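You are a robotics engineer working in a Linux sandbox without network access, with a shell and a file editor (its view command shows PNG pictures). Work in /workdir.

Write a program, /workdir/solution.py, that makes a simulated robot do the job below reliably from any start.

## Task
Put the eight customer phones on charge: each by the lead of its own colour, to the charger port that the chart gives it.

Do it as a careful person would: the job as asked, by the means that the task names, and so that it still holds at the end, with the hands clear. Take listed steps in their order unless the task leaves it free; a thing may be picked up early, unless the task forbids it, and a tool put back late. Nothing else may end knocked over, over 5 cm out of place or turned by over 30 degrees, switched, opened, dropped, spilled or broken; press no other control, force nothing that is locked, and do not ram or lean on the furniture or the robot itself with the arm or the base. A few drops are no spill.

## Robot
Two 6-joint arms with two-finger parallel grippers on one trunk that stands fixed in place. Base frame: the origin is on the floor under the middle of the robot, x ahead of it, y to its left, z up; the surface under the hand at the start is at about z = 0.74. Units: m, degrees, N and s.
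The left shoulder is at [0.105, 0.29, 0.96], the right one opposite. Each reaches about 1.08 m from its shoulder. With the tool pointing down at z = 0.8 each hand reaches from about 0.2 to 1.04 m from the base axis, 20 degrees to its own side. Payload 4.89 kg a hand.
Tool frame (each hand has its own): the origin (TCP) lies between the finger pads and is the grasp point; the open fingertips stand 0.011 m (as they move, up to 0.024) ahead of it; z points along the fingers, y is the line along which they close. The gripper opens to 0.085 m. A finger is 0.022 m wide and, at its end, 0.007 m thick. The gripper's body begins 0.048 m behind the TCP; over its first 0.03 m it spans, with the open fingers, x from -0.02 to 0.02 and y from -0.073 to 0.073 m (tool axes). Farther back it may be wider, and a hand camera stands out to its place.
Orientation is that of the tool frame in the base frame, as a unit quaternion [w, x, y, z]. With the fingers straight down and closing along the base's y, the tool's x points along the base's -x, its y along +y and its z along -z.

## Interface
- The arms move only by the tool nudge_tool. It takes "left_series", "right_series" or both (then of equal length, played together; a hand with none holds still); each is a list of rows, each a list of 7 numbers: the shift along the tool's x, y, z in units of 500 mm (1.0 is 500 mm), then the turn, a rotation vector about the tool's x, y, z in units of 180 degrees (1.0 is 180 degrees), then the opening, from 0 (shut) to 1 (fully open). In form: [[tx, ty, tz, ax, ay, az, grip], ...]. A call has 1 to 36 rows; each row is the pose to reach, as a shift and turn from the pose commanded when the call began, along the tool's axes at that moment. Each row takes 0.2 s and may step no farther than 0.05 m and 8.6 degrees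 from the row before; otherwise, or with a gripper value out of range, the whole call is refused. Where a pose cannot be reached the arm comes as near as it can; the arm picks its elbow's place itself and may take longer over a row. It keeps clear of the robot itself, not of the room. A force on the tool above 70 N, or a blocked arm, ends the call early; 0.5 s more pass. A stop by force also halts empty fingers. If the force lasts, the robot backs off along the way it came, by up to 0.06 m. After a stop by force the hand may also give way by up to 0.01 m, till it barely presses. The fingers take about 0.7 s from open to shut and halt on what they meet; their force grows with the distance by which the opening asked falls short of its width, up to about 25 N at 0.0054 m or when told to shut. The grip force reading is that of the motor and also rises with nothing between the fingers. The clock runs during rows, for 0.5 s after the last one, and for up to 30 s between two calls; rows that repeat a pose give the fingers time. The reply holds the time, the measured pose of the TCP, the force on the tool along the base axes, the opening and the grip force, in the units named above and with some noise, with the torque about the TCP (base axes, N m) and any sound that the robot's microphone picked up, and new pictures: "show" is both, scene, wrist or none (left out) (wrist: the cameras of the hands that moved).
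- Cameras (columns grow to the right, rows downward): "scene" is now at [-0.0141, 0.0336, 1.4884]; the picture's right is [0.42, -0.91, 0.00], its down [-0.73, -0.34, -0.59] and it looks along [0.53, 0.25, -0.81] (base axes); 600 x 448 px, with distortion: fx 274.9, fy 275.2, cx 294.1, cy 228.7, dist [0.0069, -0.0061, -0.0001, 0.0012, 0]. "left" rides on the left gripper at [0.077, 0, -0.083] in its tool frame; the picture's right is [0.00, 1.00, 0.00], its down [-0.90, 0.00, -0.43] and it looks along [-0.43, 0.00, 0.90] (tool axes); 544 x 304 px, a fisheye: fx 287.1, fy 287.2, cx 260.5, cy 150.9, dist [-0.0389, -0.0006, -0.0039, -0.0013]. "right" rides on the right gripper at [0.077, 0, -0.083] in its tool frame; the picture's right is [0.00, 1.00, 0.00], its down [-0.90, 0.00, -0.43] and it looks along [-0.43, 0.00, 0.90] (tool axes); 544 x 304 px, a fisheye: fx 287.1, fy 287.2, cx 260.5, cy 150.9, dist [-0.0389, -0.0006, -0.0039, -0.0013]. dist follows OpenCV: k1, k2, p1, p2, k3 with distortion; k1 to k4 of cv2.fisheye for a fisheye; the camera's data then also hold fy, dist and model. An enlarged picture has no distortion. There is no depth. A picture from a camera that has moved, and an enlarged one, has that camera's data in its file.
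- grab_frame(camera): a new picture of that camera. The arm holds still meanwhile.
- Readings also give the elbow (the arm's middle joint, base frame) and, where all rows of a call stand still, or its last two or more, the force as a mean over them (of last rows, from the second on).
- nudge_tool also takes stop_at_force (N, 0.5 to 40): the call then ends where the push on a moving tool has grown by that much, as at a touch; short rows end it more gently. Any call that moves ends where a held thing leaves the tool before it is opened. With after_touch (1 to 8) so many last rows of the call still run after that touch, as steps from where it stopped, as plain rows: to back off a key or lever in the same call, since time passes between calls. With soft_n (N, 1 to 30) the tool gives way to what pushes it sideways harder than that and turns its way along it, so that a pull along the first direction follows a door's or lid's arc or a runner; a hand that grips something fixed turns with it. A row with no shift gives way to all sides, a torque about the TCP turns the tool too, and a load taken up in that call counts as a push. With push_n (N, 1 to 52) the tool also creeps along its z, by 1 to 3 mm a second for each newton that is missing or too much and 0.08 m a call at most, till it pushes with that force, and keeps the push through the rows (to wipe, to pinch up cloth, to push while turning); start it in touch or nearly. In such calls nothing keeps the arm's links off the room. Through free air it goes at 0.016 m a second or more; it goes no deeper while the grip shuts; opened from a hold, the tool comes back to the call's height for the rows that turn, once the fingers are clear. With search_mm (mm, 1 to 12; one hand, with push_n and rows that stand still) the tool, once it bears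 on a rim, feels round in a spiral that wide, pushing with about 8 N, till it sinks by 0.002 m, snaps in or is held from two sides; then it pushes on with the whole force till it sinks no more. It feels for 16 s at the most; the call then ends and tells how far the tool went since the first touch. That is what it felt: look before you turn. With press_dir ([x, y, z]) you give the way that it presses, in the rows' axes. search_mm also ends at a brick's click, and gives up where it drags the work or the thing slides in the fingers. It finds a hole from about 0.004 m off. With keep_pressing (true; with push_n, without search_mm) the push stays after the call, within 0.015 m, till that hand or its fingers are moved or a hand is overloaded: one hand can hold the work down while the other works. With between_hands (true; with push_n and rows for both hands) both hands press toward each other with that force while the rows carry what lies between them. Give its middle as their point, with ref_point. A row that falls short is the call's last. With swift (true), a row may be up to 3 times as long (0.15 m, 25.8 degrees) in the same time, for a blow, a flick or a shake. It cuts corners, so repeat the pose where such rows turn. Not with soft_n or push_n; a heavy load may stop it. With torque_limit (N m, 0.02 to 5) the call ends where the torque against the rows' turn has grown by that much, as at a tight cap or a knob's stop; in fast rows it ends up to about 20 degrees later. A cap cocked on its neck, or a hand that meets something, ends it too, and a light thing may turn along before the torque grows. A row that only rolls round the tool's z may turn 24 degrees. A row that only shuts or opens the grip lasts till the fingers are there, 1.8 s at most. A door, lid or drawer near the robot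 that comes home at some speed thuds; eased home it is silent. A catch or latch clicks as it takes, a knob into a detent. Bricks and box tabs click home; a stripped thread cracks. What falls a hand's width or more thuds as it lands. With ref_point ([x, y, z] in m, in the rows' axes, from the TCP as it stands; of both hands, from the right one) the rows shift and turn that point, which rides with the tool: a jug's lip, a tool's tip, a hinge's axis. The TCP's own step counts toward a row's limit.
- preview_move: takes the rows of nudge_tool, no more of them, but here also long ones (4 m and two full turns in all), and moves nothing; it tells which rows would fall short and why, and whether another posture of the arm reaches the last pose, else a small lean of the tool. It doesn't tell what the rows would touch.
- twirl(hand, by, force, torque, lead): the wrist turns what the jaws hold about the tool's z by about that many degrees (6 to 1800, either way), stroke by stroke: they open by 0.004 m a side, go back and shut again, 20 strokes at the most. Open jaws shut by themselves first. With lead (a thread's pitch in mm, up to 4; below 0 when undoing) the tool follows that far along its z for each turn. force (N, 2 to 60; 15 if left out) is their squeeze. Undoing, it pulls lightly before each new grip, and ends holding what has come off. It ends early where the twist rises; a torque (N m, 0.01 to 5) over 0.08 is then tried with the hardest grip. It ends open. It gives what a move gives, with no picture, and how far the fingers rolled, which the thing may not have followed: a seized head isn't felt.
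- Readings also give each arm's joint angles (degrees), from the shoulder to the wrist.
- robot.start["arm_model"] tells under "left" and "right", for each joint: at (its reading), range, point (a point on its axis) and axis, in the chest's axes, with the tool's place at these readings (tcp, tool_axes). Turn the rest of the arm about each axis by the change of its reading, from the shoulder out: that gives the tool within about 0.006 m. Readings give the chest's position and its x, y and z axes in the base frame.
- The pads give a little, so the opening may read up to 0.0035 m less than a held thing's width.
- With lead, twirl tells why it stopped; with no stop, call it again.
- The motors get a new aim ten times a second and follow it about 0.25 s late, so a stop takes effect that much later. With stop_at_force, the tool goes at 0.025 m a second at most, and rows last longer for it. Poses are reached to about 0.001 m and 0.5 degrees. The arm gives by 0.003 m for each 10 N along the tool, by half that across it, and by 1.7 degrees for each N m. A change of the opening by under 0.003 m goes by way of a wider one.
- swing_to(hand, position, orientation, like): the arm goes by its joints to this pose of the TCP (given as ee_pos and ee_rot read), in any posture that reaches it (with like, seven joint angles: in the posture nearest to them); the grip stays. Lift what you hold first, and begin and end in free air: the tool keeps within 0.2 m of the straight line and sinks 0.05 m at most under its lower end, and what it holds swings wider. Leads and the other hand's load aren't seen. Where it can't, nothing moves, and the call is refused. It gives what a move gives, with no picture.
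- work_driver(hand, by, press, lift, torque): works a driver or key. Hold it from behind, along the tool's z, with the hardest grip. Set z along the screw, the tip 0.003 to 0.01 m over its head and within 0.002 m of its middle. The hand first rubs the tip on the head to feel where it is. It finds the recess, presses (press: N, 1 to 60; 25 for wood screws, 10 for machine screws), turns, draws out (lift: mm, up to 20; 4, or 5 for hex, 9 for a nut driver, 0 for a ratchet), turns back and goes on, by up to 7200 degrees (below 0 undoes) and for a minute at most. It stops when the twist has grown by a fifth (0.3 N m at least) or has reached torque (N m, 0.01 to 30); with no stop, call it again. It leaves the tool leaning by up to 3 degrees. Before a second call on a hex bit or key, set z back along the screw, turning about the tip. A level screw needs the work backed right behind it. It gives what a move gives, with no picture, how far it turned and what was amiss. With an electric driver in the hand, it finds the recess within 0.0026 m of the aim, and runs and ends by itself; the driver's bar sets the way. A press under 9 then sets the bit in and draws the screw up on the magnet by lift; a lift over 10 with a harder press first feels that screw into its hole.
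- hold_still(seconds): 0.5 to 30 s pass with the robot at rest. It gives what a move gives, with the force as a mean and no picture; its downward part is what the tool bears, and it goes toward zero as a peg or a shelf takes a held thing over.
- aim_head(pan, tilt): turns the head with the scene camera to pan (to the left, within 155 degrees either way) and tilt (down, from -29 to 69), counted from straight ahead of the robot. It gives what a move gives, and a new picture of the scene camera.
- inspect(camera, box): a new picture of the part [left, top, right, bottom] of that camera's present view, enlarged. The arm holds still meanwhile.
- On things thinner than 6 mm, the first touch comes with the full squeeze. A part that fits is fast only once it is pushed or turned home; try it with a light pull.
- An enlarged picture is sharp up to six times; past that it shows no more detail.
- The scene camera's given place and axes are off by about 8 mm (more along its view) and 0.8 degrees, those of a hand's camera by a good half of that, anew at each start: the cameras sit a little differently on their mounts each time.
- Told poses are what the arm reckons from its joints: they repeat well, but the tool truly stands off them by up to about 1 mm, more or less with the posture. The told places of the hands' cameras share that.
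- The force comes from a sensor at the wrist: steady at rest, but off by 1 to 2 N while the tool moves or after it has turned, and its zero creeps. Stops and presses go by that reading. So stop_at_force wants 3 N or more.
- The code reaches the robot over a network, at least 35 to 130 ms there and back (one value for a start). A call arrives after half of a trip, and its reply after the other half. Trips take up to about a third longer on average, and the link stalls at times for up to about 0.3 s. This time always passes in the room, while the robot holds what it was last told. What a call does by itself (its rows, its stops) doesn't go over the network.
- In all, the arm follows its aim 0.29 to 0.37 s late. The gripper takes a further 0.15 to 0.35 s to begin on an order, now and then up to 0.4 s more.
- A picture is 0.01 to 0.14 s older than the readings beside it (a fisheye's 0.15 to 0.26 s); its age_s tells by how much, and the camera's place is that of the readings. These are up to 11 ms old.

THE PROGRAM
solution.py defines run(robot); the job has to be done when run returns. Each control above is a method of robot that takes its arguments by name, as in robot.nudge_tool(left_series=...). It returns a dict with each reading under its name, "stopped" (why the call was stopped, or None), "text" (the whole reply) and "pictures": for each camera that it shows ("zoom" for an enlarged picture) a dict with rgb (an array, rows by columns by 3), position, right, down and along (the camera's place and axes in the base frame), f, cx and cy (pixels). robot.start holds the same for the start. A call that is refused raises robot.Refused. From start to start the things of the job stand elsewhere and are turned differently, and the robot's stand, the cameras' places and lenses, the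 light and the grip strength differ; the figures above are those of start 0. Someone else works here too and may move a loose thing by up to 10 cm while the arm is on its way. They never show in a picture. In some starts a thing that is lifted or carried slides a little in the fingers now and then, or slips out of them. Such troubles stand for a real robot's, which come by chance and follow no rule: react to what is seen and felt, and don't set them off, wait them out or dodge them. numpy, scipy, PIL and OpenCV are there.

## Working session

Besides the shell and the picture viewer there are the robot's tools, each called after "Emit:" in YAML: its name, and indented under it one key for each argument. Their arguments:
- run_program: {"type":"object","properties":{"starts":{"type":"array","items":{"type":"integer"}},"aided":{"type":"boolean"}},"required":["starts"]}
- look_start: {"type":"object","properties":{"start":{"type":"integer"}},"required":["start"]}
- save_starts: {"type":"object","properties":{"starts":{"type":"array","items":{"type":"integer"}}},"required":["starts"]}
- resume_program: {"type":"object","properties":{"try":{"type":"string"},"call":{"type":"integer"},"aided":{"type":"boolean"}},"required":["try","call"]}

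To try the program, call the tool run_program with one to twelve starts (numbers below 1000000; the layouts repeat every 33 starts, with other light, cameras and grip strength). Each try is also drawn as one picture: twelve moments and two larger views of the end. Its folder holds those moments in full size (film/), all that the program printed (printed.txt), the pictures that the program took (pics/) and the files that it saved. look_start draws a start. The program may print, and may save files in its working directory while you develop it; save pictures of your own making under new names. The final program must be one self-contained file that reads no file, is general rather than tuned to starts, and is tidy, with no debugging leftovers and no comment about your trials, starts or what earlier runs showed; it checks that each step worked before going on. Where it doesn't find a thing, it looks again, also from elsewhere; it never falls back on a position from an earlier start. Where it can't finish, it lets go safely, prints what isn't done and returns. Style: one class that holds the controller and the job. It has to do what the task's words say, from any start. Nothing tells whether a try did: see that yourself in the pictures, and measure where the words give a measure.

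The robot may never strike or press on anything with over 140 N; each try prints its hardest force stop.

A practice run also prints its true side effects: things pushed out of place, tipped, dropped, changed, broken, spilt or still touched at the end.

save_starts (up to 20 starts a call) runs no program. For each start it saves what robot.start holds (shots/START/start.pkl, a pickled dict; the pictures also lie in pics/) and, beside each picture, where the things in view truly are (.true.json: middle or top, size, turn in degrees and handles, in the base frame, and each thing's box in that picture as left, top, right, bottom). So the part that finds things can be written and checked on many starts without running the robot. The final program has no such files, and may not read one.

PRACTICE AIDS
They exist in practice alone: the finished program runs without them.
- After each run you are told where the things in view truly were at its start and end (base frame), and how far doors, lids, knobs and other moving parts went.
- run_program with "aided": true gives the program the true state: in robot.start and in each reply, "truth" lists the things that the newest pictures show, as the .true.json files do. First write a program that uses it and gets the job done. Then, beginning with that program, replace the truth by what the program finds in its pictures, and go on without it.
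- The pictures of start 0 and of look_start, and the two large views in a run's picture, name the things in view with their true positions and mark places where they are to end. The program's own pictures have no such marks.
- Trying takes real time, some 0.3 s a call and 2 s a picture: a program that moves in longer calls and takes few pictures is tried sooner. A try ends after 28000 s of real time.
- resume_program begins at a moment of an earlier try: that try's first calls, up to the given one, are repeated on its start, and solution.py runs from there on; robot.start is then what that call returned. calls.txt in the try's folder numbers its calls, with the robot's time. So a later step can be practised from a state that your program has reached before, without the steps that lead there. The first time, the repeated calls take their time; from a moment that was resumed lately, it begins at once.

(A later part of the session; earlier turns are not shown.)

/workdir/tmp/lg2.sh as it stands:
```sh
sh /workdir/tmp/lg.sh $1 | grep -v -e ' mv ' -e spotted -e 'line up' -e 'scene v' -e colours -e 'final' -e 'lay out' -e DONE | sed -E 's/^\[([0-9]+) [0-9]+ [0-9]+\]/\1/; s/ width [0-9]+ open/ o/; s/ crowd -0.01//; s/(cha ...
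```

```bash
cd /workdir; ls runs | tail -15; cat tmp/lg4.sh; sh tmp/lg4.sh 027_start360 blue | cut -c1-220 | head -120
```

```text
026_start360
026_start361
026_start362
027_start287
027_start360
027_start367
027_start369
027_start371
027_start378
027_start382
027_start384
027_start385
027_start387
027_start390
027_start391
# one lead, very compact: sh tmp/lg4.sh RUN colour
sh /workdir/tmp/lg2.sh $1 | awk -v c="$2" '/=====/{on=($0 ~ c); if(on&&seen++&&!ENVIRON["ALL"])on=0} on' | grep -v -e ' miss v' -e ' socket v' | sed -E 's/ (crowd 0.00|flaw 0.0|sw 0)//g; s/ cost [0-9.]+//; s/GRIP /G /; s/survey/sv/g; s/hold (v[0-9]+) \([^)]*\) [0-9.]+ ([0-9.]+) n[0-9]+/h\1 \2/; s/PUSH (.)[a-z]+ calls ([0-9]+) \(([^ ]+)[^)]*\)/\1\2(\3)/; s/ ; landing [0-9]+//; s/skew /k/; s/ o [0-9]+//; s/ 0\. ?\]/]/g; s/0\././g'
90 ===== blue
95 m39 (92 217 3.0 | -91 1 -1) .92 ; G d0 s96 x-1 flaw 1.6 k-1
108 m41 (-234 3.5 3.9 | -113 11 1) .93 ; G d1 s42 x1 k1
114 hv42 .86 ; T4(.2) ; sv [-.19 .07] 43
127 m45 (-101 -4.3 5.8 | -129 1 47) .91 ; G d0 s85 x-1 k47
134 RELEASE (-184 73 17 | 119 0 0) ; sv [-.18 .07] 46 ; G None ; sv [-.19 .] 47 ; sv [-.09 .21] 48 ; sv [-.22 .24] 49 ; sv [.19 .21] 50 ; sv [.25 .] 51
148 UNPLUG
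148 TROUBLE no free way for the arm ; sv [.2 .06] 52 ; sv [.25 .] 53 ; sv [.19 .21] 54 ; sv [-.09 .21] 55 ; G None ; sv [-.19 .] 56 ; sv [-.22 .24] 57
161 UNPLUG
161 TROUBLE no free way for the arm ; sv [-.16 .24] 58 ; sv [-.22 .24] 59 ; sv [-.09 .21] 60 ; G None ; sv [-.19 .] 61 ; sv [.19 .21] 62 ; sv [.25 .] 63
174 UNPLUG
174 TROUBLE no free way for the arm ; sv [.28 .01] 64 ; sv [.25 .] 65 ; sv [.19 .21] 66 ; sv [-.09 .21] 67 ; G None ; sv [-.19 .] 68 ; sv [-.22 .24] 69
187 UNPLUG
187 TROUBLE no free way for the arm ; sv [-.15 .22] 70 ; sv [-.09 .21] 71 ; G None ; sv [-.22 .24] 72 ; sv [-.19 .] 73 ; sv [.19 .21] 74 ; sv [.25 .] 75
200 UNPLUG
200 TROUBLE no free way for the arm ; sv [ .24 -.03] 76 ; sv [.25 .] 77 ; sv [.19 .21] 78 ; sv [-.09 .21] 79 ; G None ; sv [-.19 .] 80 ; sv [-.22 .24] 81
213 UNPLUG
213 TROUBLE no free way for the arm ; sv [-.18 .17] 82 ; G None ; sv [-.22 .24] 83 ; sv [-.09 .21] 84 ; sv [-.19 .] 85 ; sv [.19 .21] 86 ; sv [.25 .] 87
226 UNPLUG
226 TROUBLE no free way for the arm ; sv [.26 .] 88 ; sv [.25 .] 89 ; sv [.19 .21] 90 ; sv [-.09 .21] 91 ; G None ; sv [-.19 .] 92 ; sv [-.22 .24] 93
239 UNPLUG
239 TROUBLE no free way for the arm ; sv [-.15 .19] 94 ; G None ; sv [-.09 .21] 95 ; sv [-.22 .24] 96 ; sv [-.19 .] 97 ; sv [.19 .21] 98 ; sv [.25 .] 99
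252 UNPLUG
252 TROUBLE no free way for the arm ; sv [.26 .] 100 ; sv [.25 .] 101 ; sv [.19 .21] 102 ; sv [-.09 .21] 103 ; G None ; sv [-.19 .] 104 ; sv [-.22 .24] 105
265 UNPLUG
265 TROUBLE no free way for the arm ; sv [-.15 .22] 106 ; sv [-.09 .21] 107 ; G None ; sv [-.22 .24] 108 ; sv [-.19 .] 109 ; sv [.19 .21] 110 ; sv [.25 .] 111
278 UNPLUG
278 TROUBLE no free way for the arm
279 FAILED blue
```

```bash
cd /workdir; wc -l src/*.py; grep -n "    def " src/e_main.py; grep -n "^def \|^class \|    def " src/d_grip.py
```

```text
   262 src/a_geom.py
   189 src/b_vis.py
   292 src/c_plug.py
   103 src/d_grip.py
  1043 src/e_main.py
    91 src/z_dev.py
  1980 total
4:    def __init__(self, robot):
20:    def call(self, control, **arguments):
26:    def told(self, hand):
30:    def tool(self, hand=None):
34:    def joints(self, hand, frames):
37:    def width(self):
40:    def force(self):
43:    def play(self, frames, opening=None, **options):
63:    def glide(self, *goals, step=0.03, opening=None, **options):
74:    def set_fingers(self, opening):
77:    def phones(self):
82:    def seated_plugs(self):
92:    def loops(self, sway=0):
98:    def room(self, hand, frames, opening, shy=False):
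135:    def effort(self, hand, frames, start=None):
141:    def leg(self, start, goal):
150:    def route(self, start, stops, goal, opening):
196:    def travel(self, goal, ways=None, opening=None, step=0.047, ranked=False):
228:    def park(self):
233:    def use(self, hand):
241:    def look(self, point, radius, camera=None):
255:    def look_at_desk(self, point, radius):
266:    def viewpoint(self, hand, point, sights, distance, field, then=None):
284:    def sights(self, least, most, bearing=(-180, 180)):
289:    def survey(self, spot, slants=((0, 8), (0, 20), (0, 35))):
306:    def clutter(self, points, label, surveys=None):
320:    def find_station(self):
331:    def aim_head(self, pan, tilt):
335:    def fingertips(self):
345:    def calibrate(self):
383:    def read_colours(self, points, radius):
396:    def read_job(self):
412:    def sightings_of(self, end, views):
428:    def search(self, end):
451:    def look_past_glare(self, end, view):
459:    def approach(self, end, held):
465:    def seat_costs(self, hand, end, held, width):
474:    def choose_grip(self, end, plug, views=(), swivels=(0, 15, 30, 40, 50, 60)):
503:    def line_up(self, end, plug):
538:    def line_up_on_cable(self, end, view, trace):
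555:    def rider_on(self, end, view, before):
569:    def find_grip(self, end):
596:    def holding(self):
601:    def close_on(self, grip):
607:    def pick(self, grip):
622:    def over_socket(self):
628:    def lean(self, start, way):
632:    def draw_out(self):
642:    def unplug(self, end):
658:    def carry(self, stops, goal):
677:    def overpass(self, end):
684:    def lying_places(self, count=2500):
720:    def outcomes(self, plug):
734:    def lay_out(self):
762:    def release(self, gap, away):
767:    def withdraw(self):
778:    def landing(self, end):
790:    def check_hold(self):
818:    def best_seat(self):
828:    def sticks(self):
841:    def push_home(self, seat):
851:        def depth():
854:        def snapped():
857:        def press(*way, force):
861:        def press_on():
889:    def press_flush(self, seat):
897:    def clear_socket(self, seat, before):
910:    def insert(self):
938:    def check_plugs(self):
963:    def connect(self, pair):
990:    def recover(self):
1005:    def prepare(self):
1019:    def done(self):
1022:    def run(self):
3:def finger_reach(opening):
8:def finger_corners(opening):
13:def breadth(shape, roll):
19:def skew_of(held):
24:def steady_skew(shape, skew):
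32:def squeezed(shape, held, width=None):
43:def grips_of(shape, plug, swivel):
70:def hovering(tool):
75:def backed_off(tool):
80:def tightness(room):
85:def nearness(frames, frame):
90:def finger_gap(views, grip):
```

```bash
cd /workdir; sed -n 1,240p src/e_main.py
```

```text
class PhoneCharger:
    """The robot's controller and the job. Poses are in the station's frame unless named told."""

    def __init__(self, robot):
        self.robot, self.reading = robot, robot.start
        self.lenses = dict(robot.start["pictures"])
        self.random = np.random.default_rng(0)
        self.table = colour_table()
        self.aim = {hand: self.told(hand) for hand in HANDS}
        self.opening = dict.fromkeys(HANDS, FULL_OPENING)
        self.mount = {camera: np.eye(4) for camera in (*HANDS, "scene")}
        self.station = dict(self.mount)
        self.hand, self.calibrated, self.held = "left", [], None
        self.ends, self.surveys, self.riders, self.pops = [], [], set(), 0
        self.attempt, self.failed = np.eye(4), []
        self.troubles = RuntimeError, ValueError, cv2.error, robot.Refused

    # ------------------------------------------------------------ moving

    def call(self, control, **arguments):
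        """Uses a control of the robot, and listens for plugs that come out."""
        reply = getattr(self.robot, control)(**arguments)
        self.pops += "pop" in re.findall(r"\w+", reply["text"])
        return reply

    def told(self, hand):
        w, x, y, z = self.reading[hand + "_ee_rot"]
        return pose(self.reading[hand + "_ee_pos"], Rotation.from_quat([x, y, z, w]).as_matrix())

    def tool(self, hand=None):
        hand = hand or self.hand
        return np.linalg.inv(self.station[hand]) @ self.told(hand)

    def joints(self, hand, frames):
        return inverse(hand, self.station[hand] @ frames)

    def width(self):
        return self.reading[self.hand + "_gripper_width"]

    def force(self):
        return np.array(self.reading[self.hand + "_wrist_force"])

    def play(self, frames, opening=None, **options):
        """Takes the working hand through these poses, one a row. Tells why, if it stops early."""
        hand = self.hand
        if opening is not None:
            self.opening[hand] = opening
        frames = self.station[hand] @ np.array(frames)
        for part in np.array_split(frames, -(-len(frames) // 36)):
            steps = np.linalg.inv(self.aim[hand]) @ part
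            rows = np.c_[steps[:, :3, 3] / 0.5,
                         Rotation.from_matrix(steps[:, :3, :3]).as_rotvec() / np.pi,
                         np.full(len(part), self.opening[hand] / FULL_OPENING)]
            self.reading = self.call("nudge_tool", **{hand + "_series": rows.tolist()}, **options)
            told = self.told(hand)
            distance, angle = apart(part[-1], told)
            followed = distance < 0.8 * MM and angle < 0.6 or "stop_at_force" in options
            self.aim[hand] = part[-1] if followed and not self.reading["stopped"] else told
            if self.reading["stopped"]:
                return self.reading["stopped"]
        return None

    def glide(self, *goals, step=0.03, opening=None, **options):
        """A short move along straight lines."""
        frames = [np.linalg.inv(self.station[self.hand]) @ self.aim[self.hand]]
        for goal in goals:
            distance, angle = apart(frames[-1], goal)
            count = int(np.ceil(max(distance / step, angle / 6, 1)))
            share, start = np.arange(1, count + 1)[:, None] / count, frames[-1]
            turn = Rotation.from_matrix(start[:3, :3].T @ goal[:3, :3]).as_rotvec()
            frames += list(start @ twist(share * np.append(into(start, goal[:3, 3]), turn)))
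        return self.play(frames[1:], opening, **options)

    def set_fingers(self, opening):
        self.play([np.linalg.inv(self.station[self.hand]) @ self.aim[self.hand]], opening)

    def phones(self):
        kinds = [COLOURS[end.colour] for end in self.ends if end.name == "phone"]
        return [box_at(slot, kind.half, 0.006, 0, kind.height)
                for slot, kind in zip(SLOTS, kinds or [COLOURS["blue"]] * 8)]

    def seated_plugs(self):
        """Boxes round the seated plugs and round the stiff first stretches of their cables."""
        boxes = []
        for end in (end for end in self.ends if end.seated):
            shape, stiff = end.shape, SLEEVE.length + (0.005 if end.name == "phone" else 0.012)
            halves = abs(end.seats[0, :2, 1:3]) @ [shape.width, shape.thick] / 2
            boxes += [box_at(end.socket, *halves, 0, shape.length),
                      box_at(end.socket, SLEEVE.narrow, SLEEVE.narrow, 0, shape.length + stiff)]
        return boxes

    def loops(self, sway=0):
        """The box, if any, in which the cables of finished leads arch."""
        across = [either.socket[1] for end in self.ends if end.seated and end.name == "phone"
                  for either in (end, end.other)]
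        return [np.add((-0.01, 0.12, min(across), max(across), 0, 0.215), sway)] if across else []

    def room(self, hand, frames, opening, shy=False):
        """For tool poses: the room to spare (negative: it collides), and how deep in the loops.

        A shy hand keeps its fingers and camera out of the loops altogether. Each degree past a
        joint's limit counts as 2 mm.
        """
        joints = self.joints(hand, frames)
        excess = np.degrees(np.maximum(JOINT_LOW - joints, joints - JOINT_HIGH).max(-1))
        within = excess < 10
        room, tangle = np.full(within.shape, -1.0), np.zeros(within.shape)
        if not within.any():
            return room, tangle
        station, balls, other = self.station[hand], tool_balls(opening), HANDS[hand == "left"]
        tool = carried(frames[within], balls[:, :3])
        arm, arm_radii = arm_balls(hand, joints[within])
        arm = into(station, arm)
        moving = np.concatenate([tool[:, 20:], arm[:, :18]], 1)
        radii = np.append(balls[20:, 3] + 2 * MM, arm_radii[:18] + 0.01)
        rest = self.told(other) if hand == self.hand else pose(PARKED[other], FINGERS_DOWN)
        others, other_radii = arm_balls(other, inverse(other, rest))
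        others = into(station, np.vstack([others, out_of(rest, balls[20:, :3])]))
        boxes = [DESK, *WALLS, *FURNITURE, *self.phones(), *self.seated_plugs()]
        hooks = balls[:, 2] > -0.12
        room[within] = np.min([
            (box_distance(tool[:, hooks], shy * self.loops()) - balls[hooks, 3]).min(1),
            np.where(excess[within] > 0, -2 * MM * excess[within], 1),
            (box_distance(tool[:, :20], boxes[1:]) - balls[:20, 3]).min(1),
            tool[:, :20, 2].min(1), (box_distance(moving, boxes) - radii).min(1),
            (box_distance(out_of(station, moving), TRUNK) - radii).min(1),
            ball_distance(moving, radii + 0.02, others, np.append(other_radii, balls[20:, 3])),
            ball_distance(moving[:, :-10], radii[:-10], arm[:, 18:], arm_radii[18:]),
            ball_distance(tool, balls[:, 3] + 0.01, arm[:, 8:15], arm_radii[8:15])], 0)
        for chance, sway in SWAYS:
            depths = balls[:, 3] - box_distance(tool, self.loops(sway))
            tangle[within] += chance * np.maximum(depths, 0).max(1)
        return room, tangle

    def effort(self, hand, frames, start=None):
        """How far the joints are from the start, in radians."""
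        start = self.tool(hand) if start is None else start
        return np.nan_to_num(np.linalg.norm(
            self.joints(hand, frames) - self.joints(hand, start), axis=-1), nan=99)

    def leg(self, start, goal):
        """Poses along a straight line, turning as they would if the joints ran evenly."""
        ends = self.joints(self.hand, np.array([start, goal]))
        swing = np.linalg.norm(ends[1] - ends[0])
        count = int(max(apart(start, goal)[0] / 0.011, swing / 0.03)) + 2
        turns = self.station[self.hand][:3, :3].T @ forward(
            self.hand, np.linspace(*ends, count))[:, :3, :3]
        return pose(np.linspace(start[:3, 3], goal[:3, 3], count), turns)[1:]

    def route(self, start, stops, goal, opening):
        """The cost and poses of a free way by these places; the tool leans there as it must."""
        hand, places = self.hand, [start[:3, 3]]
        for stop in (*stops, goal[:3, 3]):
            pieces = int(np.linalg.norm(stop - places[-1]) / 0.15) + 1 if stops else 1
            places += list(np.linspace(places[-1], stop, pieces + 1)[1:])
        direct = self.leg(start, goal)[:, :3, :3]
        bearing, lean = grid(range(0, 360, 45), (20, 40, 65)).T
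        leans = np.vstack([[np.eye(3)], turned(bearing, lean) @ turned(-bearing)])
        stages = direct[np.linspace(0, len(direct) - 1, 6).astype(int)]
        turns = (leans[:, None] @ stages).reshape(-1, 3, 3)
        layers = [start[None], *(pose(place, turns) for place in places[1:-1]), goal[None]]
        joints = [np.nan_to_num(self.joints(hand, layer)) for layer in layers]
        tolls = []
        for k in range(1, len(layers)):
            room, tangle = self.room(hand, layers[k], opening)
            barred = (room < 0) & (k < len(layers) - 1)
            tolls.append(np.where(barred, np.inf, 150 * np.maximum(0.03 - room, 0) + 100 * tangle)
                         + ((joints[k - 1][:, None] - joints[k]) ** 2).sum(-1)
                         / (np.linalg.norm(places[k] - places[k - 1]) + 0.1))
        least = np.full(len(tolls), -MM)
        least[-1] += np.clip(self.room(hand, goal[None], opening)[0][0], -3 * MM, 0)
        least[0] = min(least[0], self.room(hand, start[None], opening)[0][0] - MM)
        for _ in range(8):
            total, before = np.zeros(1), []
            for toll in tolls:
                before.append((total[:, None] + toll).argmin(0))
                total = (total[:, None] + toll).min(0)
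            if np.isinf(total[0]):
                break
            picks = [0]
            for links in reversed(before):
                picks.insert(0, links[picks[0]])
            legs = [self.leg(layers[k][picks[k]], layers[k + 1][picks[k + 1]])
                    for k in range(len(tolls))]
            rooms = [self.room(hand, leg, opening) for leg in legs]
            blocked = [k for k, (room, _) in enumerate(rooms) if room.min() < least[k]]
            if not blocked:
                room, tangle = np.hstack(rooms)
                return len(room) + 300 * (np.maximum(0.012 - room, 0) + tangle).sum(), legs
            for k in blocked:
                near = [np.linalg.norm(joints[j] - joints[j][picks[j]], axis=1) < 0.45
                        for j in (k, k + 1)]
                tolls[k][np.ix_(*near)] = np.inf
        return np.inf, None

    def travel(self, goal, ways=None, opening=None, step=0.047, ranked=False):
        """Moves the working hand by the best of the given ways, or else over what is in its way.

        Of ranked ways it takes the first that is free.
        """
        start = self.tool()
        if ways is None:
            ways = [[]] + [[np.append(frame[:2, 3], height) for frame in (start, goal)
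                            if frame[2, 3] < height] for height in (0.12, 0.3, 0.42)]
            middle = (start[:3, 3] + goal[:3, 3]) / 2
            detours = self.random.normal(middle, 0.07, (3, 3))
            ways += [[stop] for stop in (middle, start[:3, 3], *detours)]
        wide = opening or self.width()
        cost, legs = np.inf, None
        for stops in ways:
            if legs is None or not ranked and cost > 1.5 * len(self.leg(start, goal)) + 15:
                cost, legs = min((cost, legs), self.route(start, stops, goal, wide),
                                 key=lambda option: option[0])
        if legs is None:
            raise RuntimeError("no free way for the arm")
        rows, last = [start], start
        for leg in legs:
            for frame in leg:
                distance, angle = apart(rows[-1], frame)
                if distance > step or angle > 7.8:
                    rows.append(last)
                last = frame
            rows.append(last)
        stopped = self.play(rows[1:] + 3 * [goal], opening)
        if stopped or apart(self.tool(), goal)[0] > 0.012:
            raise RuntimeError(f"the arm did not arrive ({stopped or 'it fell short'})")

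    def park(self):
        rest = np.linalg.inv(self.station[self.hand]) @ pose(PARKED[self.hand], FINGERS_DOWN)
        if apart(self.tool(), rest)[0] > 0.02:
            self.travel(rest)

    def use(self, hand):
        """Makes this the working hand, with the other one parked."""
        if hand != self.hand:
            self.park()
            self.hand = hand

    # ------------------------------------------------------------ looking
```

```bash
cd /workdir; sed -n 455,1043p src/e_main.py
```

```text
        return [slanting] if slanting else []

    # ------------------------------------------------------------ taking plugs up

    def approach(self, end, held):
        """For each way round: the tool's pose over the socket and with the plug home."""
        home = end.seats @ np.linalg.inv(held)[..., None, :, :]
        back, height = (0.012, 0.19 - end.socket[2]) if end.name == "phone" else (0.025, 0.03)
        return shifted(home, back * unit(home[..., :3, 2] * [-1, -1, 0]) + height * UP), home

    def seat_costs(self, hand, end, held, width):
        """What it costs to plug in with such a hold, for each way round."""
        before, home = self.approach(end, held)
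        room, tangle = self.room(hand, np.array([before, home, backed_off(home)]), width + 0.006)
        lean = unit(home[..., :3, 2] * [1, 1, 0])
        awkward = 4 * (1 - lean[..., 0]) if end.name == "charger" else 2 * (1 - lean[..., 1])
        lack = np.maximum(-room.min(0) / MM, 0)
        return np.where(lack > 5, np.inf, 8 * lack + awkward + 20 * tangle.mean(0))

    def choose_grip(self, end, plug, views=(), swivels=(0, 15, 30, 40, 50, 60)):
        """The best grip on a lying plug; direct if it can be plugged in with that grip."""
        best = None
        for swivel in sorted({*swivels, *(-swivel for swivel in swivels)}, key=abs):
            if best and best.cost < 8 + abs(swivel) / 10:
                break
            grips = grips_of(end.shape, plug, swivel)
            tools, holds = np.array([(grip.tool, squeezed(end.shape, grip.held))
                                     for grip in grips]).swapaxes(0, 1)
            width, stages = max(grip.width for grip in grips), np.array([tools, hovering(tools)])
            for hand in self.calibrated:
                room, tangle = self.room(hand, stages, width + 0.014, shy=True)
                plugging = np.full(len(grips), np.inf)
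                if not swivel and (end.name == "charger" or end.other.seated):
                    plugging = self.seat_costs(hand, end, holds, width).min(1)
                costs = (np.minimum(plugging, 7) + 0.5 * self.effort(hand, tools)
                         + 30 * tangle.max(0) + 2.5 * (hand != self.hand) + tightness(room.min(0))
                         + sum(4 * nearness(tools, failed) for failed in self.failed))
                for grip, cost, direct in zip(grips, costs, plugging < 7):
                    cost += (grip.flaw + abs(grip.slope - (40 if direct else 85)) / 25
                             + 1.5 * (direct and grip.side < 0))
                    if cost < (best.cost if best else np.inf):
                        crowd, gap = finger_gap(views, grip)
                        cost += 40 * crowd
                        if not best or cost < best.cost:
                            best = Record(**vars(grip), cost=cost, crowd=crowd, end=end, hand=hand,
                                          opening=grip.width + 2 * gap, direct=direct)
        return best

    def line_up(self, end, plug):
        """Measures a plug from close by and ends hovering at it. Gives the grip, or None."""
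        views, grip = [], self.choose_grip(end, plug)
        for _ in range(4):
            if grip is None:
                return None
            if grip.hand != self.hand:
                views = []
            self.use(grip.hand)
            self.attempt = grip.tool
            hover, middle = hovering(grip.tool), out_of(plug, [-end.shape.length / 2, 0, 0])
            if not views:
                across = np.cross(middle - (hover @ HAND_CAMERA)[:3, 3], plug[:3, 0])
                sights = self.sights(5, 42)
                sights = sights[np.argsort(-abs(sights @ across))]
                for count, distance in ((60, 0.2), (100, 0.28)):
                    cost, frame = self.viewpoint(self.hand, middle, sights[:count], distance,
                                                 (0.17, 0.55), hover)
                    if np.isfinite(cost):
                        self.travel(frame, opening=grip.width + 0.024)
                        views.append(self.look_at_desk(middle, 0.04))
                        break
            self.travel(hover, opening=grip.width + 0.014)
            views.append(self.look_at_desk(middle, grip.width / 2 + 0.026))
            plug, share = measure_plug(views[-3:], end.label, end.shape, plug, self.random)
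            if share < 0.55 or share < 0.8 and not end.other.seated and share < measure_plug(
                    views[-3:], end.label, end.other.shape, plug, self.random)[1]:
                return None
            grip = self.choose_grip(end, plug, views[-3:])
            if grip and grip.hand == self.hand:
                distance, angle = apart(hovering(grip.tool), hover)
                if distance < 0.02 and angle < 20:
                    return grip if grip.crowd < 0.12 else None
        return None

    def line_up_on_cable(self, end, view, trace):
        """Hovers at a free stretch of the cable, which may be double. Gives the grip, or None."""
        cable = Record(name="cable", colour=end.colour, label=end.label, shape=CABLE, other=end)
        options = []
        for rank, stretch in enumerate(straight_stretches(trace, self.random)):
            grip = len(options) < 10 and self.choose_grip(cable, stretch, [view])
            if grip and grip.crowd < 0.2:
                options.append((grip.cost - 200 * grip.opening + rank / 10, grip))
        if not options:
            return None
        grip = min(options, key=lambda option: option[0])[1]
        grip.width += CABLE.width
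        self.use(grip.hand)
        self.attempt = grip.tool
        self.travel(hovering(grip.tool), opening=grip.opening)
        return grip

    def rider_on(self, end, view, before):
        """A loose lead that has come along with this one, and so may be hooked on it."""
        own = trace_lead(view, end.label)
        for other in self.ends[::2]:
            trace = trace_lead(view, other.label)
            if len(own) and len(trace) and not (other.seated or other.other.seated):
                gap = cKDTree(own).query(trace)[0].min()
                new = np.mean(self.clutter(trace, end.label, before) == 0) > 0.6
                if gap < 4 * MM if other.label in self.riders else gap < 0.06 and new:
                    self.riders.add(other.label)
                    other.near, other.laid = trace.mean(0), None
                    return other
        return None

    def find_grip(self, end):
        """Hovers at the plug, or else at the lead's other plug or its cable. None if it can't.

        A lead that is hooked on this one has to be taken away first.
        """
        earlier = self.sightings_of(end, self.surveys) if end.near is None else []
        if end.laid is not None:
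            earlier, end.laid = [(end, end.laid)], None
        for which, plug in earlier:
            if grip := self.line_up(which, plug):
                return grip
        tried, before = [], self.surveys
        for view, trace in self.search(end):
            if end.other.seated and (rider := self.rider_on(end, view, before)):
                return self.find_grip(rider)
            sightings = self.sightings_of(end, [view])
            if (sightings or len(trace)) and all(which is not end for which, _ in sightings):
                sightings = self.sightings_of(end, [view, *self.look_past_glare(end, view)])
            for which, plug in sightings:
                if all(which is not other or apart(plug, old)[0] > 0.01 for other, old in tried):
                    tried.append((which, plug))
                    if grip := self.line_up(which, plug):
                        return grip
            if len(trace) and (grip := self.line_up_on_cable(end, view, trace)):
                return grip
        return None

    def holding(self):
        shape = self.held.end.shape
        return (max(shape.thick - 2.5 * MM, 0.8 * MM) < self.width()
                < max(shape.width, self.held.width) + 1.8 * MM)

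    def close_on(self, grip):
        self.held = grip
        self.set_fingers(0.0)
        if not self.holding():
            raise RuntimeError("the fingers did not close on it")

    def pick(self, grip):
        """Goes down from hovering and takes hold; for a cable, right down to the desk."""
        self.glide(shifted(grip.tool, 0.016 * UP), opening=grip.opening)
        before = self.force()
        self.glide(grip.tool, grip.tool, step=0.007)
        if (self.force()[2] - before[2] > (6 if grip.direct else 11)
                or apart(self.tool(), grip.tool)[0] > 4 * MM):
            raise RuntimeError("the fingers did not get down beside it")
        if grip.end.name == "cable":
            self.glide(shifted(grip.tool, -5 * MM * UP), step=MM, stop_at_force=3)
        self.close_on(grip)
        grip.held = squeezed(grip.end.shape, grip.held, self.width())
        if grip.direct:
            grip.direct = self.seat_costs(self.hand, grip.end, grip.held, grip.width).min() < 20

    def over_socket(self):
        """The tool's pose, moved up or down till the held plug's tip just clears the socket."""
        end, tool = self.held.end, self.tool()
        height = end.socket[2] + end.shape.tip[-1, 0] + 1.5 * MM
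        return shifted(tool, (height - (tool @ self.held.held)[2, 3]) * UP)

    def lean(self, start, way):
        """Moves the held plug a little to the side, and tells whether something stopped it."""
        return self.glide(start, shifted(start, 0.009 * way), step=0.0016, stop_at_force=4.5)

    def draw_out(self):
        """Lifts the held plug out of its socket. A phone is leant, so its slot holds it back."""
        over = self.over_socket()
        if self.held.end.name == "phone":
            for start, way in ((self.tool(), LEFT), (over, -LEFT)):
                self.lean(start, way)
                leant = shifted(self.tool(), 1.5 * MM * way)
                self.glide(leant, shifted(leant, 0.013 * UP), step=0.003)
        self.glide(shifted(over, 0.012 * UP), step=0.004)

    def unplug(self, end):
        """Draws a seated plug out with the grip that put it in."""
        grip = end.seated
        self.use(grip.hand)
        self.travel(backed_off(grip.tool), opening=grip.width + 0.006)
        self.glide(grip.tool, grip.tool, step=0.01)
        self.close_on(grip)
        self.draw_out()
        if not self.pops:
            self.glide(grip.tool, step=0.003, stop_at_force=10)
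            raise RuntimeError(f"its plug did not come out of the {end.name}")
        self.pops, end.seated, grip.direct = 0, None, False
        self.glide(shifted(grip.tool, [-0.08, 0, 0.05] if end.name == "charger" else 0.06 * UP))

    # ------------------------------------------------------------ carrying and laying out

    def carry(self, stops, goal):
        """Brings the held plug by these places to the goal, lifting a loose lead clear first."""
        if self.tool()[2, 3] < 0.05:
            self.glide(hovering(self.tool()), step=0.02)
        here, loose = self.tool()[:3, 3], not self.held.end.other.seated
        ways = [stops, [here + 0.04 * UP, *stops], [stop + 0.02 * UP for stop in stops]]
        if loose:
            ways, extra = [], 0.16 * (self.held.end.label in self.riders)
            for height, wide in product((0.42 + extra, 0.35 + extra, 0.27), (0.24, 0.19)):
                way = [(min(here[0], 0.24), here[1])]
                if here[0] > -0.04:
                    side = np.copysign(wide, here[1])
                    way += [(min(here[0], 0.2), side), (-0.1, side)]
                way = [np.append(place, height) for place in (*way, stops[0][:2])]
                ways.append([here - 0.05 * self.tool()[:3, 2], *way, *stops])
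        self.travel(goal, ways, step=0.035, ranked=loose)
        if not self.holding():
            raise RuntimeError("it slipped out of the fingers")

    def overpass(self, end):
        """Places by which a lead's loose end rises to its socket, with the cable kept in front."""
        across = end.socket[1] - 0.012
        stops = [np.array([-0.11, (across + end.other.socket[1]) / 2, 0.2]),
                 np.array([-0.01, across, 0.25])]
        return stops if end.name == "phone" else stops[:1]

    def lying_places(self, count=2500):
        """Random ways to put the held plug down, the best first: costs, plug and tool poses.

        A plug that its cable rolls the awkward way lies flatter if the cable curves to the right.
        A dangling end has to touch down well away from the desk's edge.
        """
        grip, end, draw = self.held, self.held.end, self.random.uniform
        shape, tied = end.shape, end.other.seated
        flat = grip.skew if shape.width == shape.thick else 180 * round(grip.skew / 180)
        places, yaw = draw((-0.25, -0.34, 0), (-0.08, 0.28, 0), (count, 3)), draw(0, 360, count)
        costs = np.zeros(count)
        if tied:
            bearing, curl = draw(125, 240, count), draw(-25, 15) - 55 * (20 < grip.skew - flat < 68)
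            reach = 0.215 - abs(curl) / 2500
            places = end.other.socket * [1, 1, 0] + reach * turned(bearing)[:, :, 0]
            yaw = bearing + curl
            costs += 3 * (abs(bearing[:, None] - end.bearings) < 12).sum(1)
        rolled = (skew_of(grip.held) - grip.skew + 90) % 180 - 90
        bank = (grip.skew + rolled - flat) * self.random.choice([0, 0, 0.33, 0.67, 1], count)
        heights = breadth(shape, bank + 90)[:, None] / 2
        plugs = pose(places + heights * UP, turned(yaw, 0, flat + bank))
        tools = plugs @ np.linalg.inv(grip.held)
        lowest = carried(tools, finger_corners(grip.width + 0.01))[..., 2].min(1)
        tools = shifted(tools, np.maximum(1.2 * MM - lowest, 0)[:, None] * UP)
        if end.name == "cable":
            plugs = pose(places, turned(yaw + 90))
        if not tied:
            outward = -0.16 - carried(plugs, np.array([[-0.28, 0, 0]]))[:, 0, 0]
            costs += (50 if end.name == "charger" else 200) * np.maximum(outward, 0)
        strip = grid(np.linspace(-0.08 if tied else -0.33, 0.02, 16), (-0.02, 0, 0.02), [0])
        cover = self.clutter(carried(plugs, strip), end.label).mean(1)
        stages = np.array([tools, hovering(tools)])
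        room = self.room(self.hand, stages, grip.width + 0.014, shy=True)[0].min(0)
        costs += 20 * cover + self.effort(self.hand, tools) + abs(bank) / 12
        return [(costs[k], plugs[k], tools[k]) for k in np.argsort(costs) if room[k] > 0]

    def outcomes(self, plug):
        """Where the plug that is wanted next may come to rest, if the held one is put down so.

        A lead that is plugged in at its other end keeps its new bearing, but springs back in shape.
        """
        grip, end = self.held, self.held.end
        if not end.other.seated:
            return [plug if end.name == "charger" else plug @ pose([-0.32, 0, 0], turned(180))]
        foot, old = end.other.socket * [1, 1, 0], grip.tool @ grip.held
        bearing = bearing_of(plug[:3, 3] - foot)
        relaxed = pose([0.185, 0, 5 * MM], turned([-25, 15], 0, grip.skew))
        return [*(pose(foot, turned(bearing)) @ relaxed),
                pose(foot, turned(bearing - bearing_of(old[:3, 3] - foot))) @ shifted(old, -foot)]

    def lay_out(self):
        """Puts the held lead down before the charger, where it can be gripped better."""
        grip, end, tied = self.held, self.held.end, self.held.end.other.seated
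        wanted = end if tied or end.name == "charger" else end.other
        if tied and not grip.direct:
            end.bearings.append(bearing_of((grip.tool @ grip.held)[:3, 3] - end.other.socket))
        options = []
        for cost, plug, tool in self.lying_places()[::15 if tied else 3][:40]:
            after = [self.choose_grip(wanted, lying, swivels=[0]) for lying in self.outcomes(plug)]
            later = np.mean([next_grip.cost if next_grip else 20 for next_grip in after])
            options.append((cost + later, plug, tool))
            if len(options) > 10 and min(option[0] for option in options) < cost + 2.5:
                break
        if not options:
            raise RuntimeError("there is no room to lay it out")
        _, plug, tool = min(options, key=lambda option: option[0])
        if tied:
            end.bearings.append(bearing_of(plug[:3, 3] - end.other.socket))
        near, stops = (plug + 2 * self.outcomes(plug)[0])[:3, 3] / 3, [tool[:3, 3] + 0.03 * UP]
        if not tied:
            stops.insert(0, stops[0] + 0.3 * UP - 0.27 * plug[:3, 0])
        elif self.tool()[0, 3] > 0 and self.tool()[2, 3] > 0.1:
            stops = self.overpass(end)[::-1] + stops
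        self.carry(stops, shifted(tool, 0.01 * UP))
        self.glide(tool, step=0.005)
        self.release(0.014, hovering(tool))
        wanted.near, wanted.laid = near, plug if end.name == "charger" else None

    def release(self, gap, away):
        self.set_fingers(self.held.width + gap)
        self.held = None
        self.glide(away, step=0.02)

    def withdraw(self):
        """Backs the open hand away wrist first, so that no cable stays hooked over it."""
        swings = twist(self.random.normal(0, 0.35, (400, 6)) * np.repeat([0, 1], 3))
        frames = self.tool() @ swings @ pose([0, 0, -0.08])
        room, tangle = self.room(self.hand, frames, self.width())
        costs = self.effort(self.hand, frames) + 30 * tangle + tightness(room - 0.01)
        with suppress(*self.troubles):
            self.travel(frames[costs.argmin()], [[]] if np.isfinite(costs.min()) else [])

    # ------------------------------------------------------------ plugging in

    def landing(self, end):
        """The way from the port to a bare place where the loose end can be taken up again."""
        options, tied = [], Record(**{**vars(end.other), "other": Record(seated=True)})
        around = grid(np.linspace(-0.06, 0.05, 8), np.linspace(-0.04, 0.04, 5), [0])
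        for bearing in range(140, 231, 10):
            plug = pose(end.socket * [1, 1, 0] + 5 * MM * UP, turned(bearing)) @ pose([0.2, 0, 0])
            spots = out_of(plug, around)
            grip = self.choose_grip(tied, plug, swivels=[0])
            options.append((10 * self.clutter(spots, end.label).mean() + abs(bearing - 190) / 40
                            + (grip.cost if grip else 20) / 3, bearing))
        return turned(min(options)[1])[:, 0]

    def check_hold(self):
        """Measures again how the plug sits in the fingers."""
        if not self.holding():
            raise RuntimeError("it slipped out of the fingers")
        tool, grip, shape = self.tool(), self.held, self.held.end.shape
        grip.held = squeezed(shape, grip.held, self.width())
        guess = tool @ grip.held
        view = self.look(out_of(guess, [-shape.length / 2, 0, 0]), 0.028)
        view.pads = Record(tool=tool, gap=self.width())
        rolled = shape.width > shape.thick and abs(grip.held[1, 2]) > 0.07
        across = 1 - 0.6 * abs(grip.held[1, 1:3])
        spread = np.r_[1.5 * MM, 0.5 * MM * across, 0.12 if rolled else 0.04, 0.04 * across[::-1]]
        axes = [3, 0, 1, 2, 4, 5] if rolled else [0, 1, 2, 4, 5]
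        steps = np.diag([2.5 * MM, 2 * MM, 2 * MM, 0.2, 0.09, 0.09])[axes]
        changes = [0 * spread]
        changes += [way * step for far in (1, 2) for step in steps for way in (far, -far)]
        best = 0.0
        for k, change in enumerate(changes):
            plug, share = fit_plug([view], shape, about_middle(guess, shape, change), spread)
            share -= 0.04 * change.any()
            if share > max(best, 0.7):
                grip.held = np.linalg.inv(tool) @ plug
            best = max(best, share)
            if best > 0.85 and k >= 2 * rolled:
                break
        if best < 0.6:
            raise RuntimeError("it has shifted in the fingers")

    def best_seat(self):
        """The handiest way round for the held plug, and the tool's pose over the socket."""
        grip, end = self.held, self.held.end
        before, home = self.approach(end, grip.held)
        costs = (self.seat_costs(self.hand, end, grip.held, grip.width)
                 + 0.4 * self.effort(self.hand, home))
        if np.isinf(costs.min()) or into(grip.held, finger_corners(self.width()))[:, 0].max() > MM:
            raise RuntimeError("it has shifted in the fingers")
        return end.seats[costs.argmin()], before[costs.argmin()]

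    def sticks(self):
        """Lifts the held plug off the socket, unless the phone comes along: then it goes back.

        A lifted phone is felt by its slot, which stops the plug on both sides.
        """
        pressed, over = self.tool(), self.over_socket()
        self.glide(over, step=0.004)
        if self.held.end.name == "phone" and self.lean(over, -LEFT) and self.lean(over, LEFT):
            self.glide(over, pressed, step=0.0016, stop_at_force=8)
            return True
        self.glide(over, shifted(over, 0.012 * UP), step=0.004)
        return False

    def push_home(self, seat):
        """Feels for the socket with the held plug, pushes it in and tells whether it is home.

        A phone rocks with a tip that is dragged across it, so that way it is tapped first.
        A plug that has gone in only partly is gripped higher up and pushed again.
        """
        end, held = self.held.end, self.held.held
        tip, home = end.shape.tip[-1, 0], seat @ np.linalg.inv(held)
        above = shifted(home, (tip + 2.5 * MM) * UP)

        def depth():
            return tip + seat[2, 3] - (self.tool() @ held)[2, 3]

        def snapped():
            return "snap" in self.reading["text"] and depth() > MM

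        def press(*way, force):
            self.glide(*way, shifted(way[-1], -(tip + 0.01) * UP), step=0.0016, stop_at_force=force)
            return snapped()

        def press_on():
            entered = depth() > (1 if end.name == "phone" else 2.5) * MM
            return entered and press(self.tool(), force=27)

        self.glide(shifted(home, (tip - depth()) * UP), above, above, step=0.015)
        aim = shifted(above, (above - self.tool())[:3, 3] * [0.8, 0.8, 0]
                      + 0.5 * MM * unit(home[:3, 2] * [1, 1, 0]))
        for across in (0, -1.8 * MM, 1.8 * MM) if end.name == "phone" else [0]:
            start = shifted(aim, across * LEFT)
            if press(self.over_socket(), start, start, force=18 if end.name == "phone" else 8):
                return True
            if not self.reading["stopped"]:
                break
            if press_on():
                return True
        else:
            start = shifted(aim, -1.5 * MM * UP)
            self.glide(self.over_socket(), aim, start, step=0.004)
            self.play([start] * 3, push_n=18, search_mm=4, press_dir=(-home[2, :3]).tolist())
            if snapped() or press_on():
                return True
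        if not self.sticks():
            return False
        self.set_fingers(self.width() + 4 * MM)
        self.glide(shifted(self.tool(), 4 * MM * UP))
        self.close_on(self.held)
        return press(self.tool(), force=27) or self.sticks()

    def press_flush(self, seat):
        """Presses a plug that has snapped in right down, if its body may still stand off."""
        gap = (self.tool() @ self.held.held - seat)[2, 3]
        if gap > 0.4 * MM:
            beyond = shifted(self.tool(), -(gap + 0.012) * UP)
            self.glide(beyond, beyond, step=0.0016, stop_at_force=32)
            self.glide(self.tool())

    def clear_socket(self, seat, before):
        """Brushes cables off the socket with the plug's tip, then looks if a phone has moved."""
        end = self.held.end
        over = shifted(seat @ np.linalg.inv(self.held.held), (end.shape.tip[-1, 0] + 1.5 * MM) * UP)
        strokes = shifted(over, [(0.016, 0, 0), (-0.016, 0, 0)])
        strokes = strokes[self.room(self.hand, strokes, self.width())[0] > -2 * MM]
        self.glide(over, *strokes, over, step=0.005, stop_at_force=8)
        self.glide(before, before, step=0.015)
        if end.name == "phone":
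            place = spot_socket(self.look(end.socket, 0.025), end.socket, end.shape)
            if place is not None:
                end.seats[:, :3, 3] = place

    def insert(self):
        """Carries the held plug to its socket, plugs it in and lets go."""
        grip, end = self.held, self.held.end
        if end.other.seated:
            stops = self.overpass(end)
        else:
            outward, foot = self.landing(end), end.socket * [1, 1, 0]
            end.other.near = foot + 0.19 * outward
            stops = [foot + 0.28 * outward + 0.3 * UP, foot + 0.2 * outward + 0.165 * UP]
        self.carry(stops, self.best_seat()[1])
        for along in (0, 1.3 * MM, -1.3 * MM):
            if self.pops:
                raise RuntimeError("a plug was heard to come out")
            self.check_hold()
            seat, before = self.best_seat()
            if apart(before, self.tool())[1] > 20:
                self.travel(before, [[]])
            if self.push_home(shifted(seat, [along, 0, 0])):
                self.press_flush(seat)
                end.seated, grip.tool = grip, self.tool()
                self.release(0.007, backed_off(grip.tool))
                self.withdraw()
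                return
            self.clear_socket(seat, before)
        raise RuntimeError("its plug did not go into the socket")

    # ------------------------------------------------------------ the job

    def check_plugs(self):
        """Looks at the seated plugs from a few sides, and strikes off those that are not there."""
        for end in self.ends:
            end.seen = 0.0 if end.seated else 1.0
        views = 0
        for bearing in (35, -35, 55, -55, 20, -20):
            doubtful = [end for end in self.ends if end.seen < 0.75]
            if not doubtful or views > 2:
                break
            cost, frame = self.viewpoint(
                self.hand, np.mean([end.socket for end in doubtful], 0),
                self.sights(42, 58, (bearing - 8, bearing + 8)), 0.38, (0.1, 0.3))
            if np.isfinite(cost):
                self.travel(frame, opening=FULL_OPENING)
                view, views = None, views + 1
                for end in doubtful:
                    if view is None or not in_picture(view, project(view, end.socket), 80):
                        view = self.look_at_desk(end.socket - [0, 0.04, 0], 0.13)
                    end.seen = max(end.seen, standing_share(view, end))
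        for end in sorted(self.ends, key=lambda end: end.seen):
            if views > 1 and end.seen < (0.75 if self.pops > 0 else 0.1):
                print(f"The {end.colour} lead has come out of the {end.name}.")
                end.seated, end.near, self.pops = None, end.socket, self.pops - 1
        self.pops = 0

    def connect(self, pair):
        """Plugs one lead into the charger and then into its phone."""
        for _ in range(14):
            try:
                if self.pops:
                    self.check_plugs()
                end = next((end for end in pair if not end.seated), None)
                if end is None:
                    return
                if grip := self.find_grip(end):
                    self.pick(grip)
                elif end.other.seated:
                    self.unplug(end.other)
                else:
                    print(f"The {end.colour} lead was not found where it can be gripped.")
                    return
                if self.held.direct and self.held.end is end:
                    self.insert()
                else:
                    self.lay_out()
            except self.troubles as trouble:
                print(f"The {pair[0].colour} lead: {trouble}.")
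                self.failed.append(self.attempt)
                for either in pair:
                    either.near = self.tool()[:3, 3]
                self.recover()

    def recover(self):
        """Puts down what the fingers still hold and gets them clear."""
        for _ in range(3):
            if self.held and self.width() > 0.8 * MM and self.tool()[2, 3] > 0.04:
                if not getattr(self.held.end, "seated", None):
                    with suppress(*self.troubles):
                        self.lay_out()
        with suppress(*self.troubles):
            if self.held:
                self.release(0.008, hovering(self.tool()))
            elif self.tool()[2, 3] < 0.1:
                self.glide(hovering(self.tool()))
            else:
                self.withdraw()

    def prepare(self):
        """Finds the station and reads the job. The left hand can do it alone if it must."""
        self.calibrated = []
        self.find_station()
        for self.hand in HANDS[::-1]:
            self.park()
        self.read_job()
        with suppress(*self.troubles):
            self.use("right")
            self.calibrate()
        self.use("left")
        self.calibrate()
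        self.survey(SEARCH_SPOTS[2])

    def done(self):
        return self.ends and all(end.seated for end in self.ends) and not self.pops

    def run(self):
        for _ in range(6):
            try:
                if "left" not in self.calibrated:
                    self.prepare()
                for end in self.ends[::2]:
                    self.connect((end, end.other))
                self.check_plugs()
                self.park()
            except self.troubles as trouble:
                print(f"Trouble: {trouble}.")
                self.recover()
                continue
            if self.done():
                print("All eight phones are on charge.")
                return
        undone = [f"the {end.colour} lead to the {end.name}" for end in self.ends if not end.seated]
        print("Not done:", ", ".join(undone) or ("the last check" if self.ends else "all leads"))


def run(robot):
    PhoneCharger(robot).run()
```

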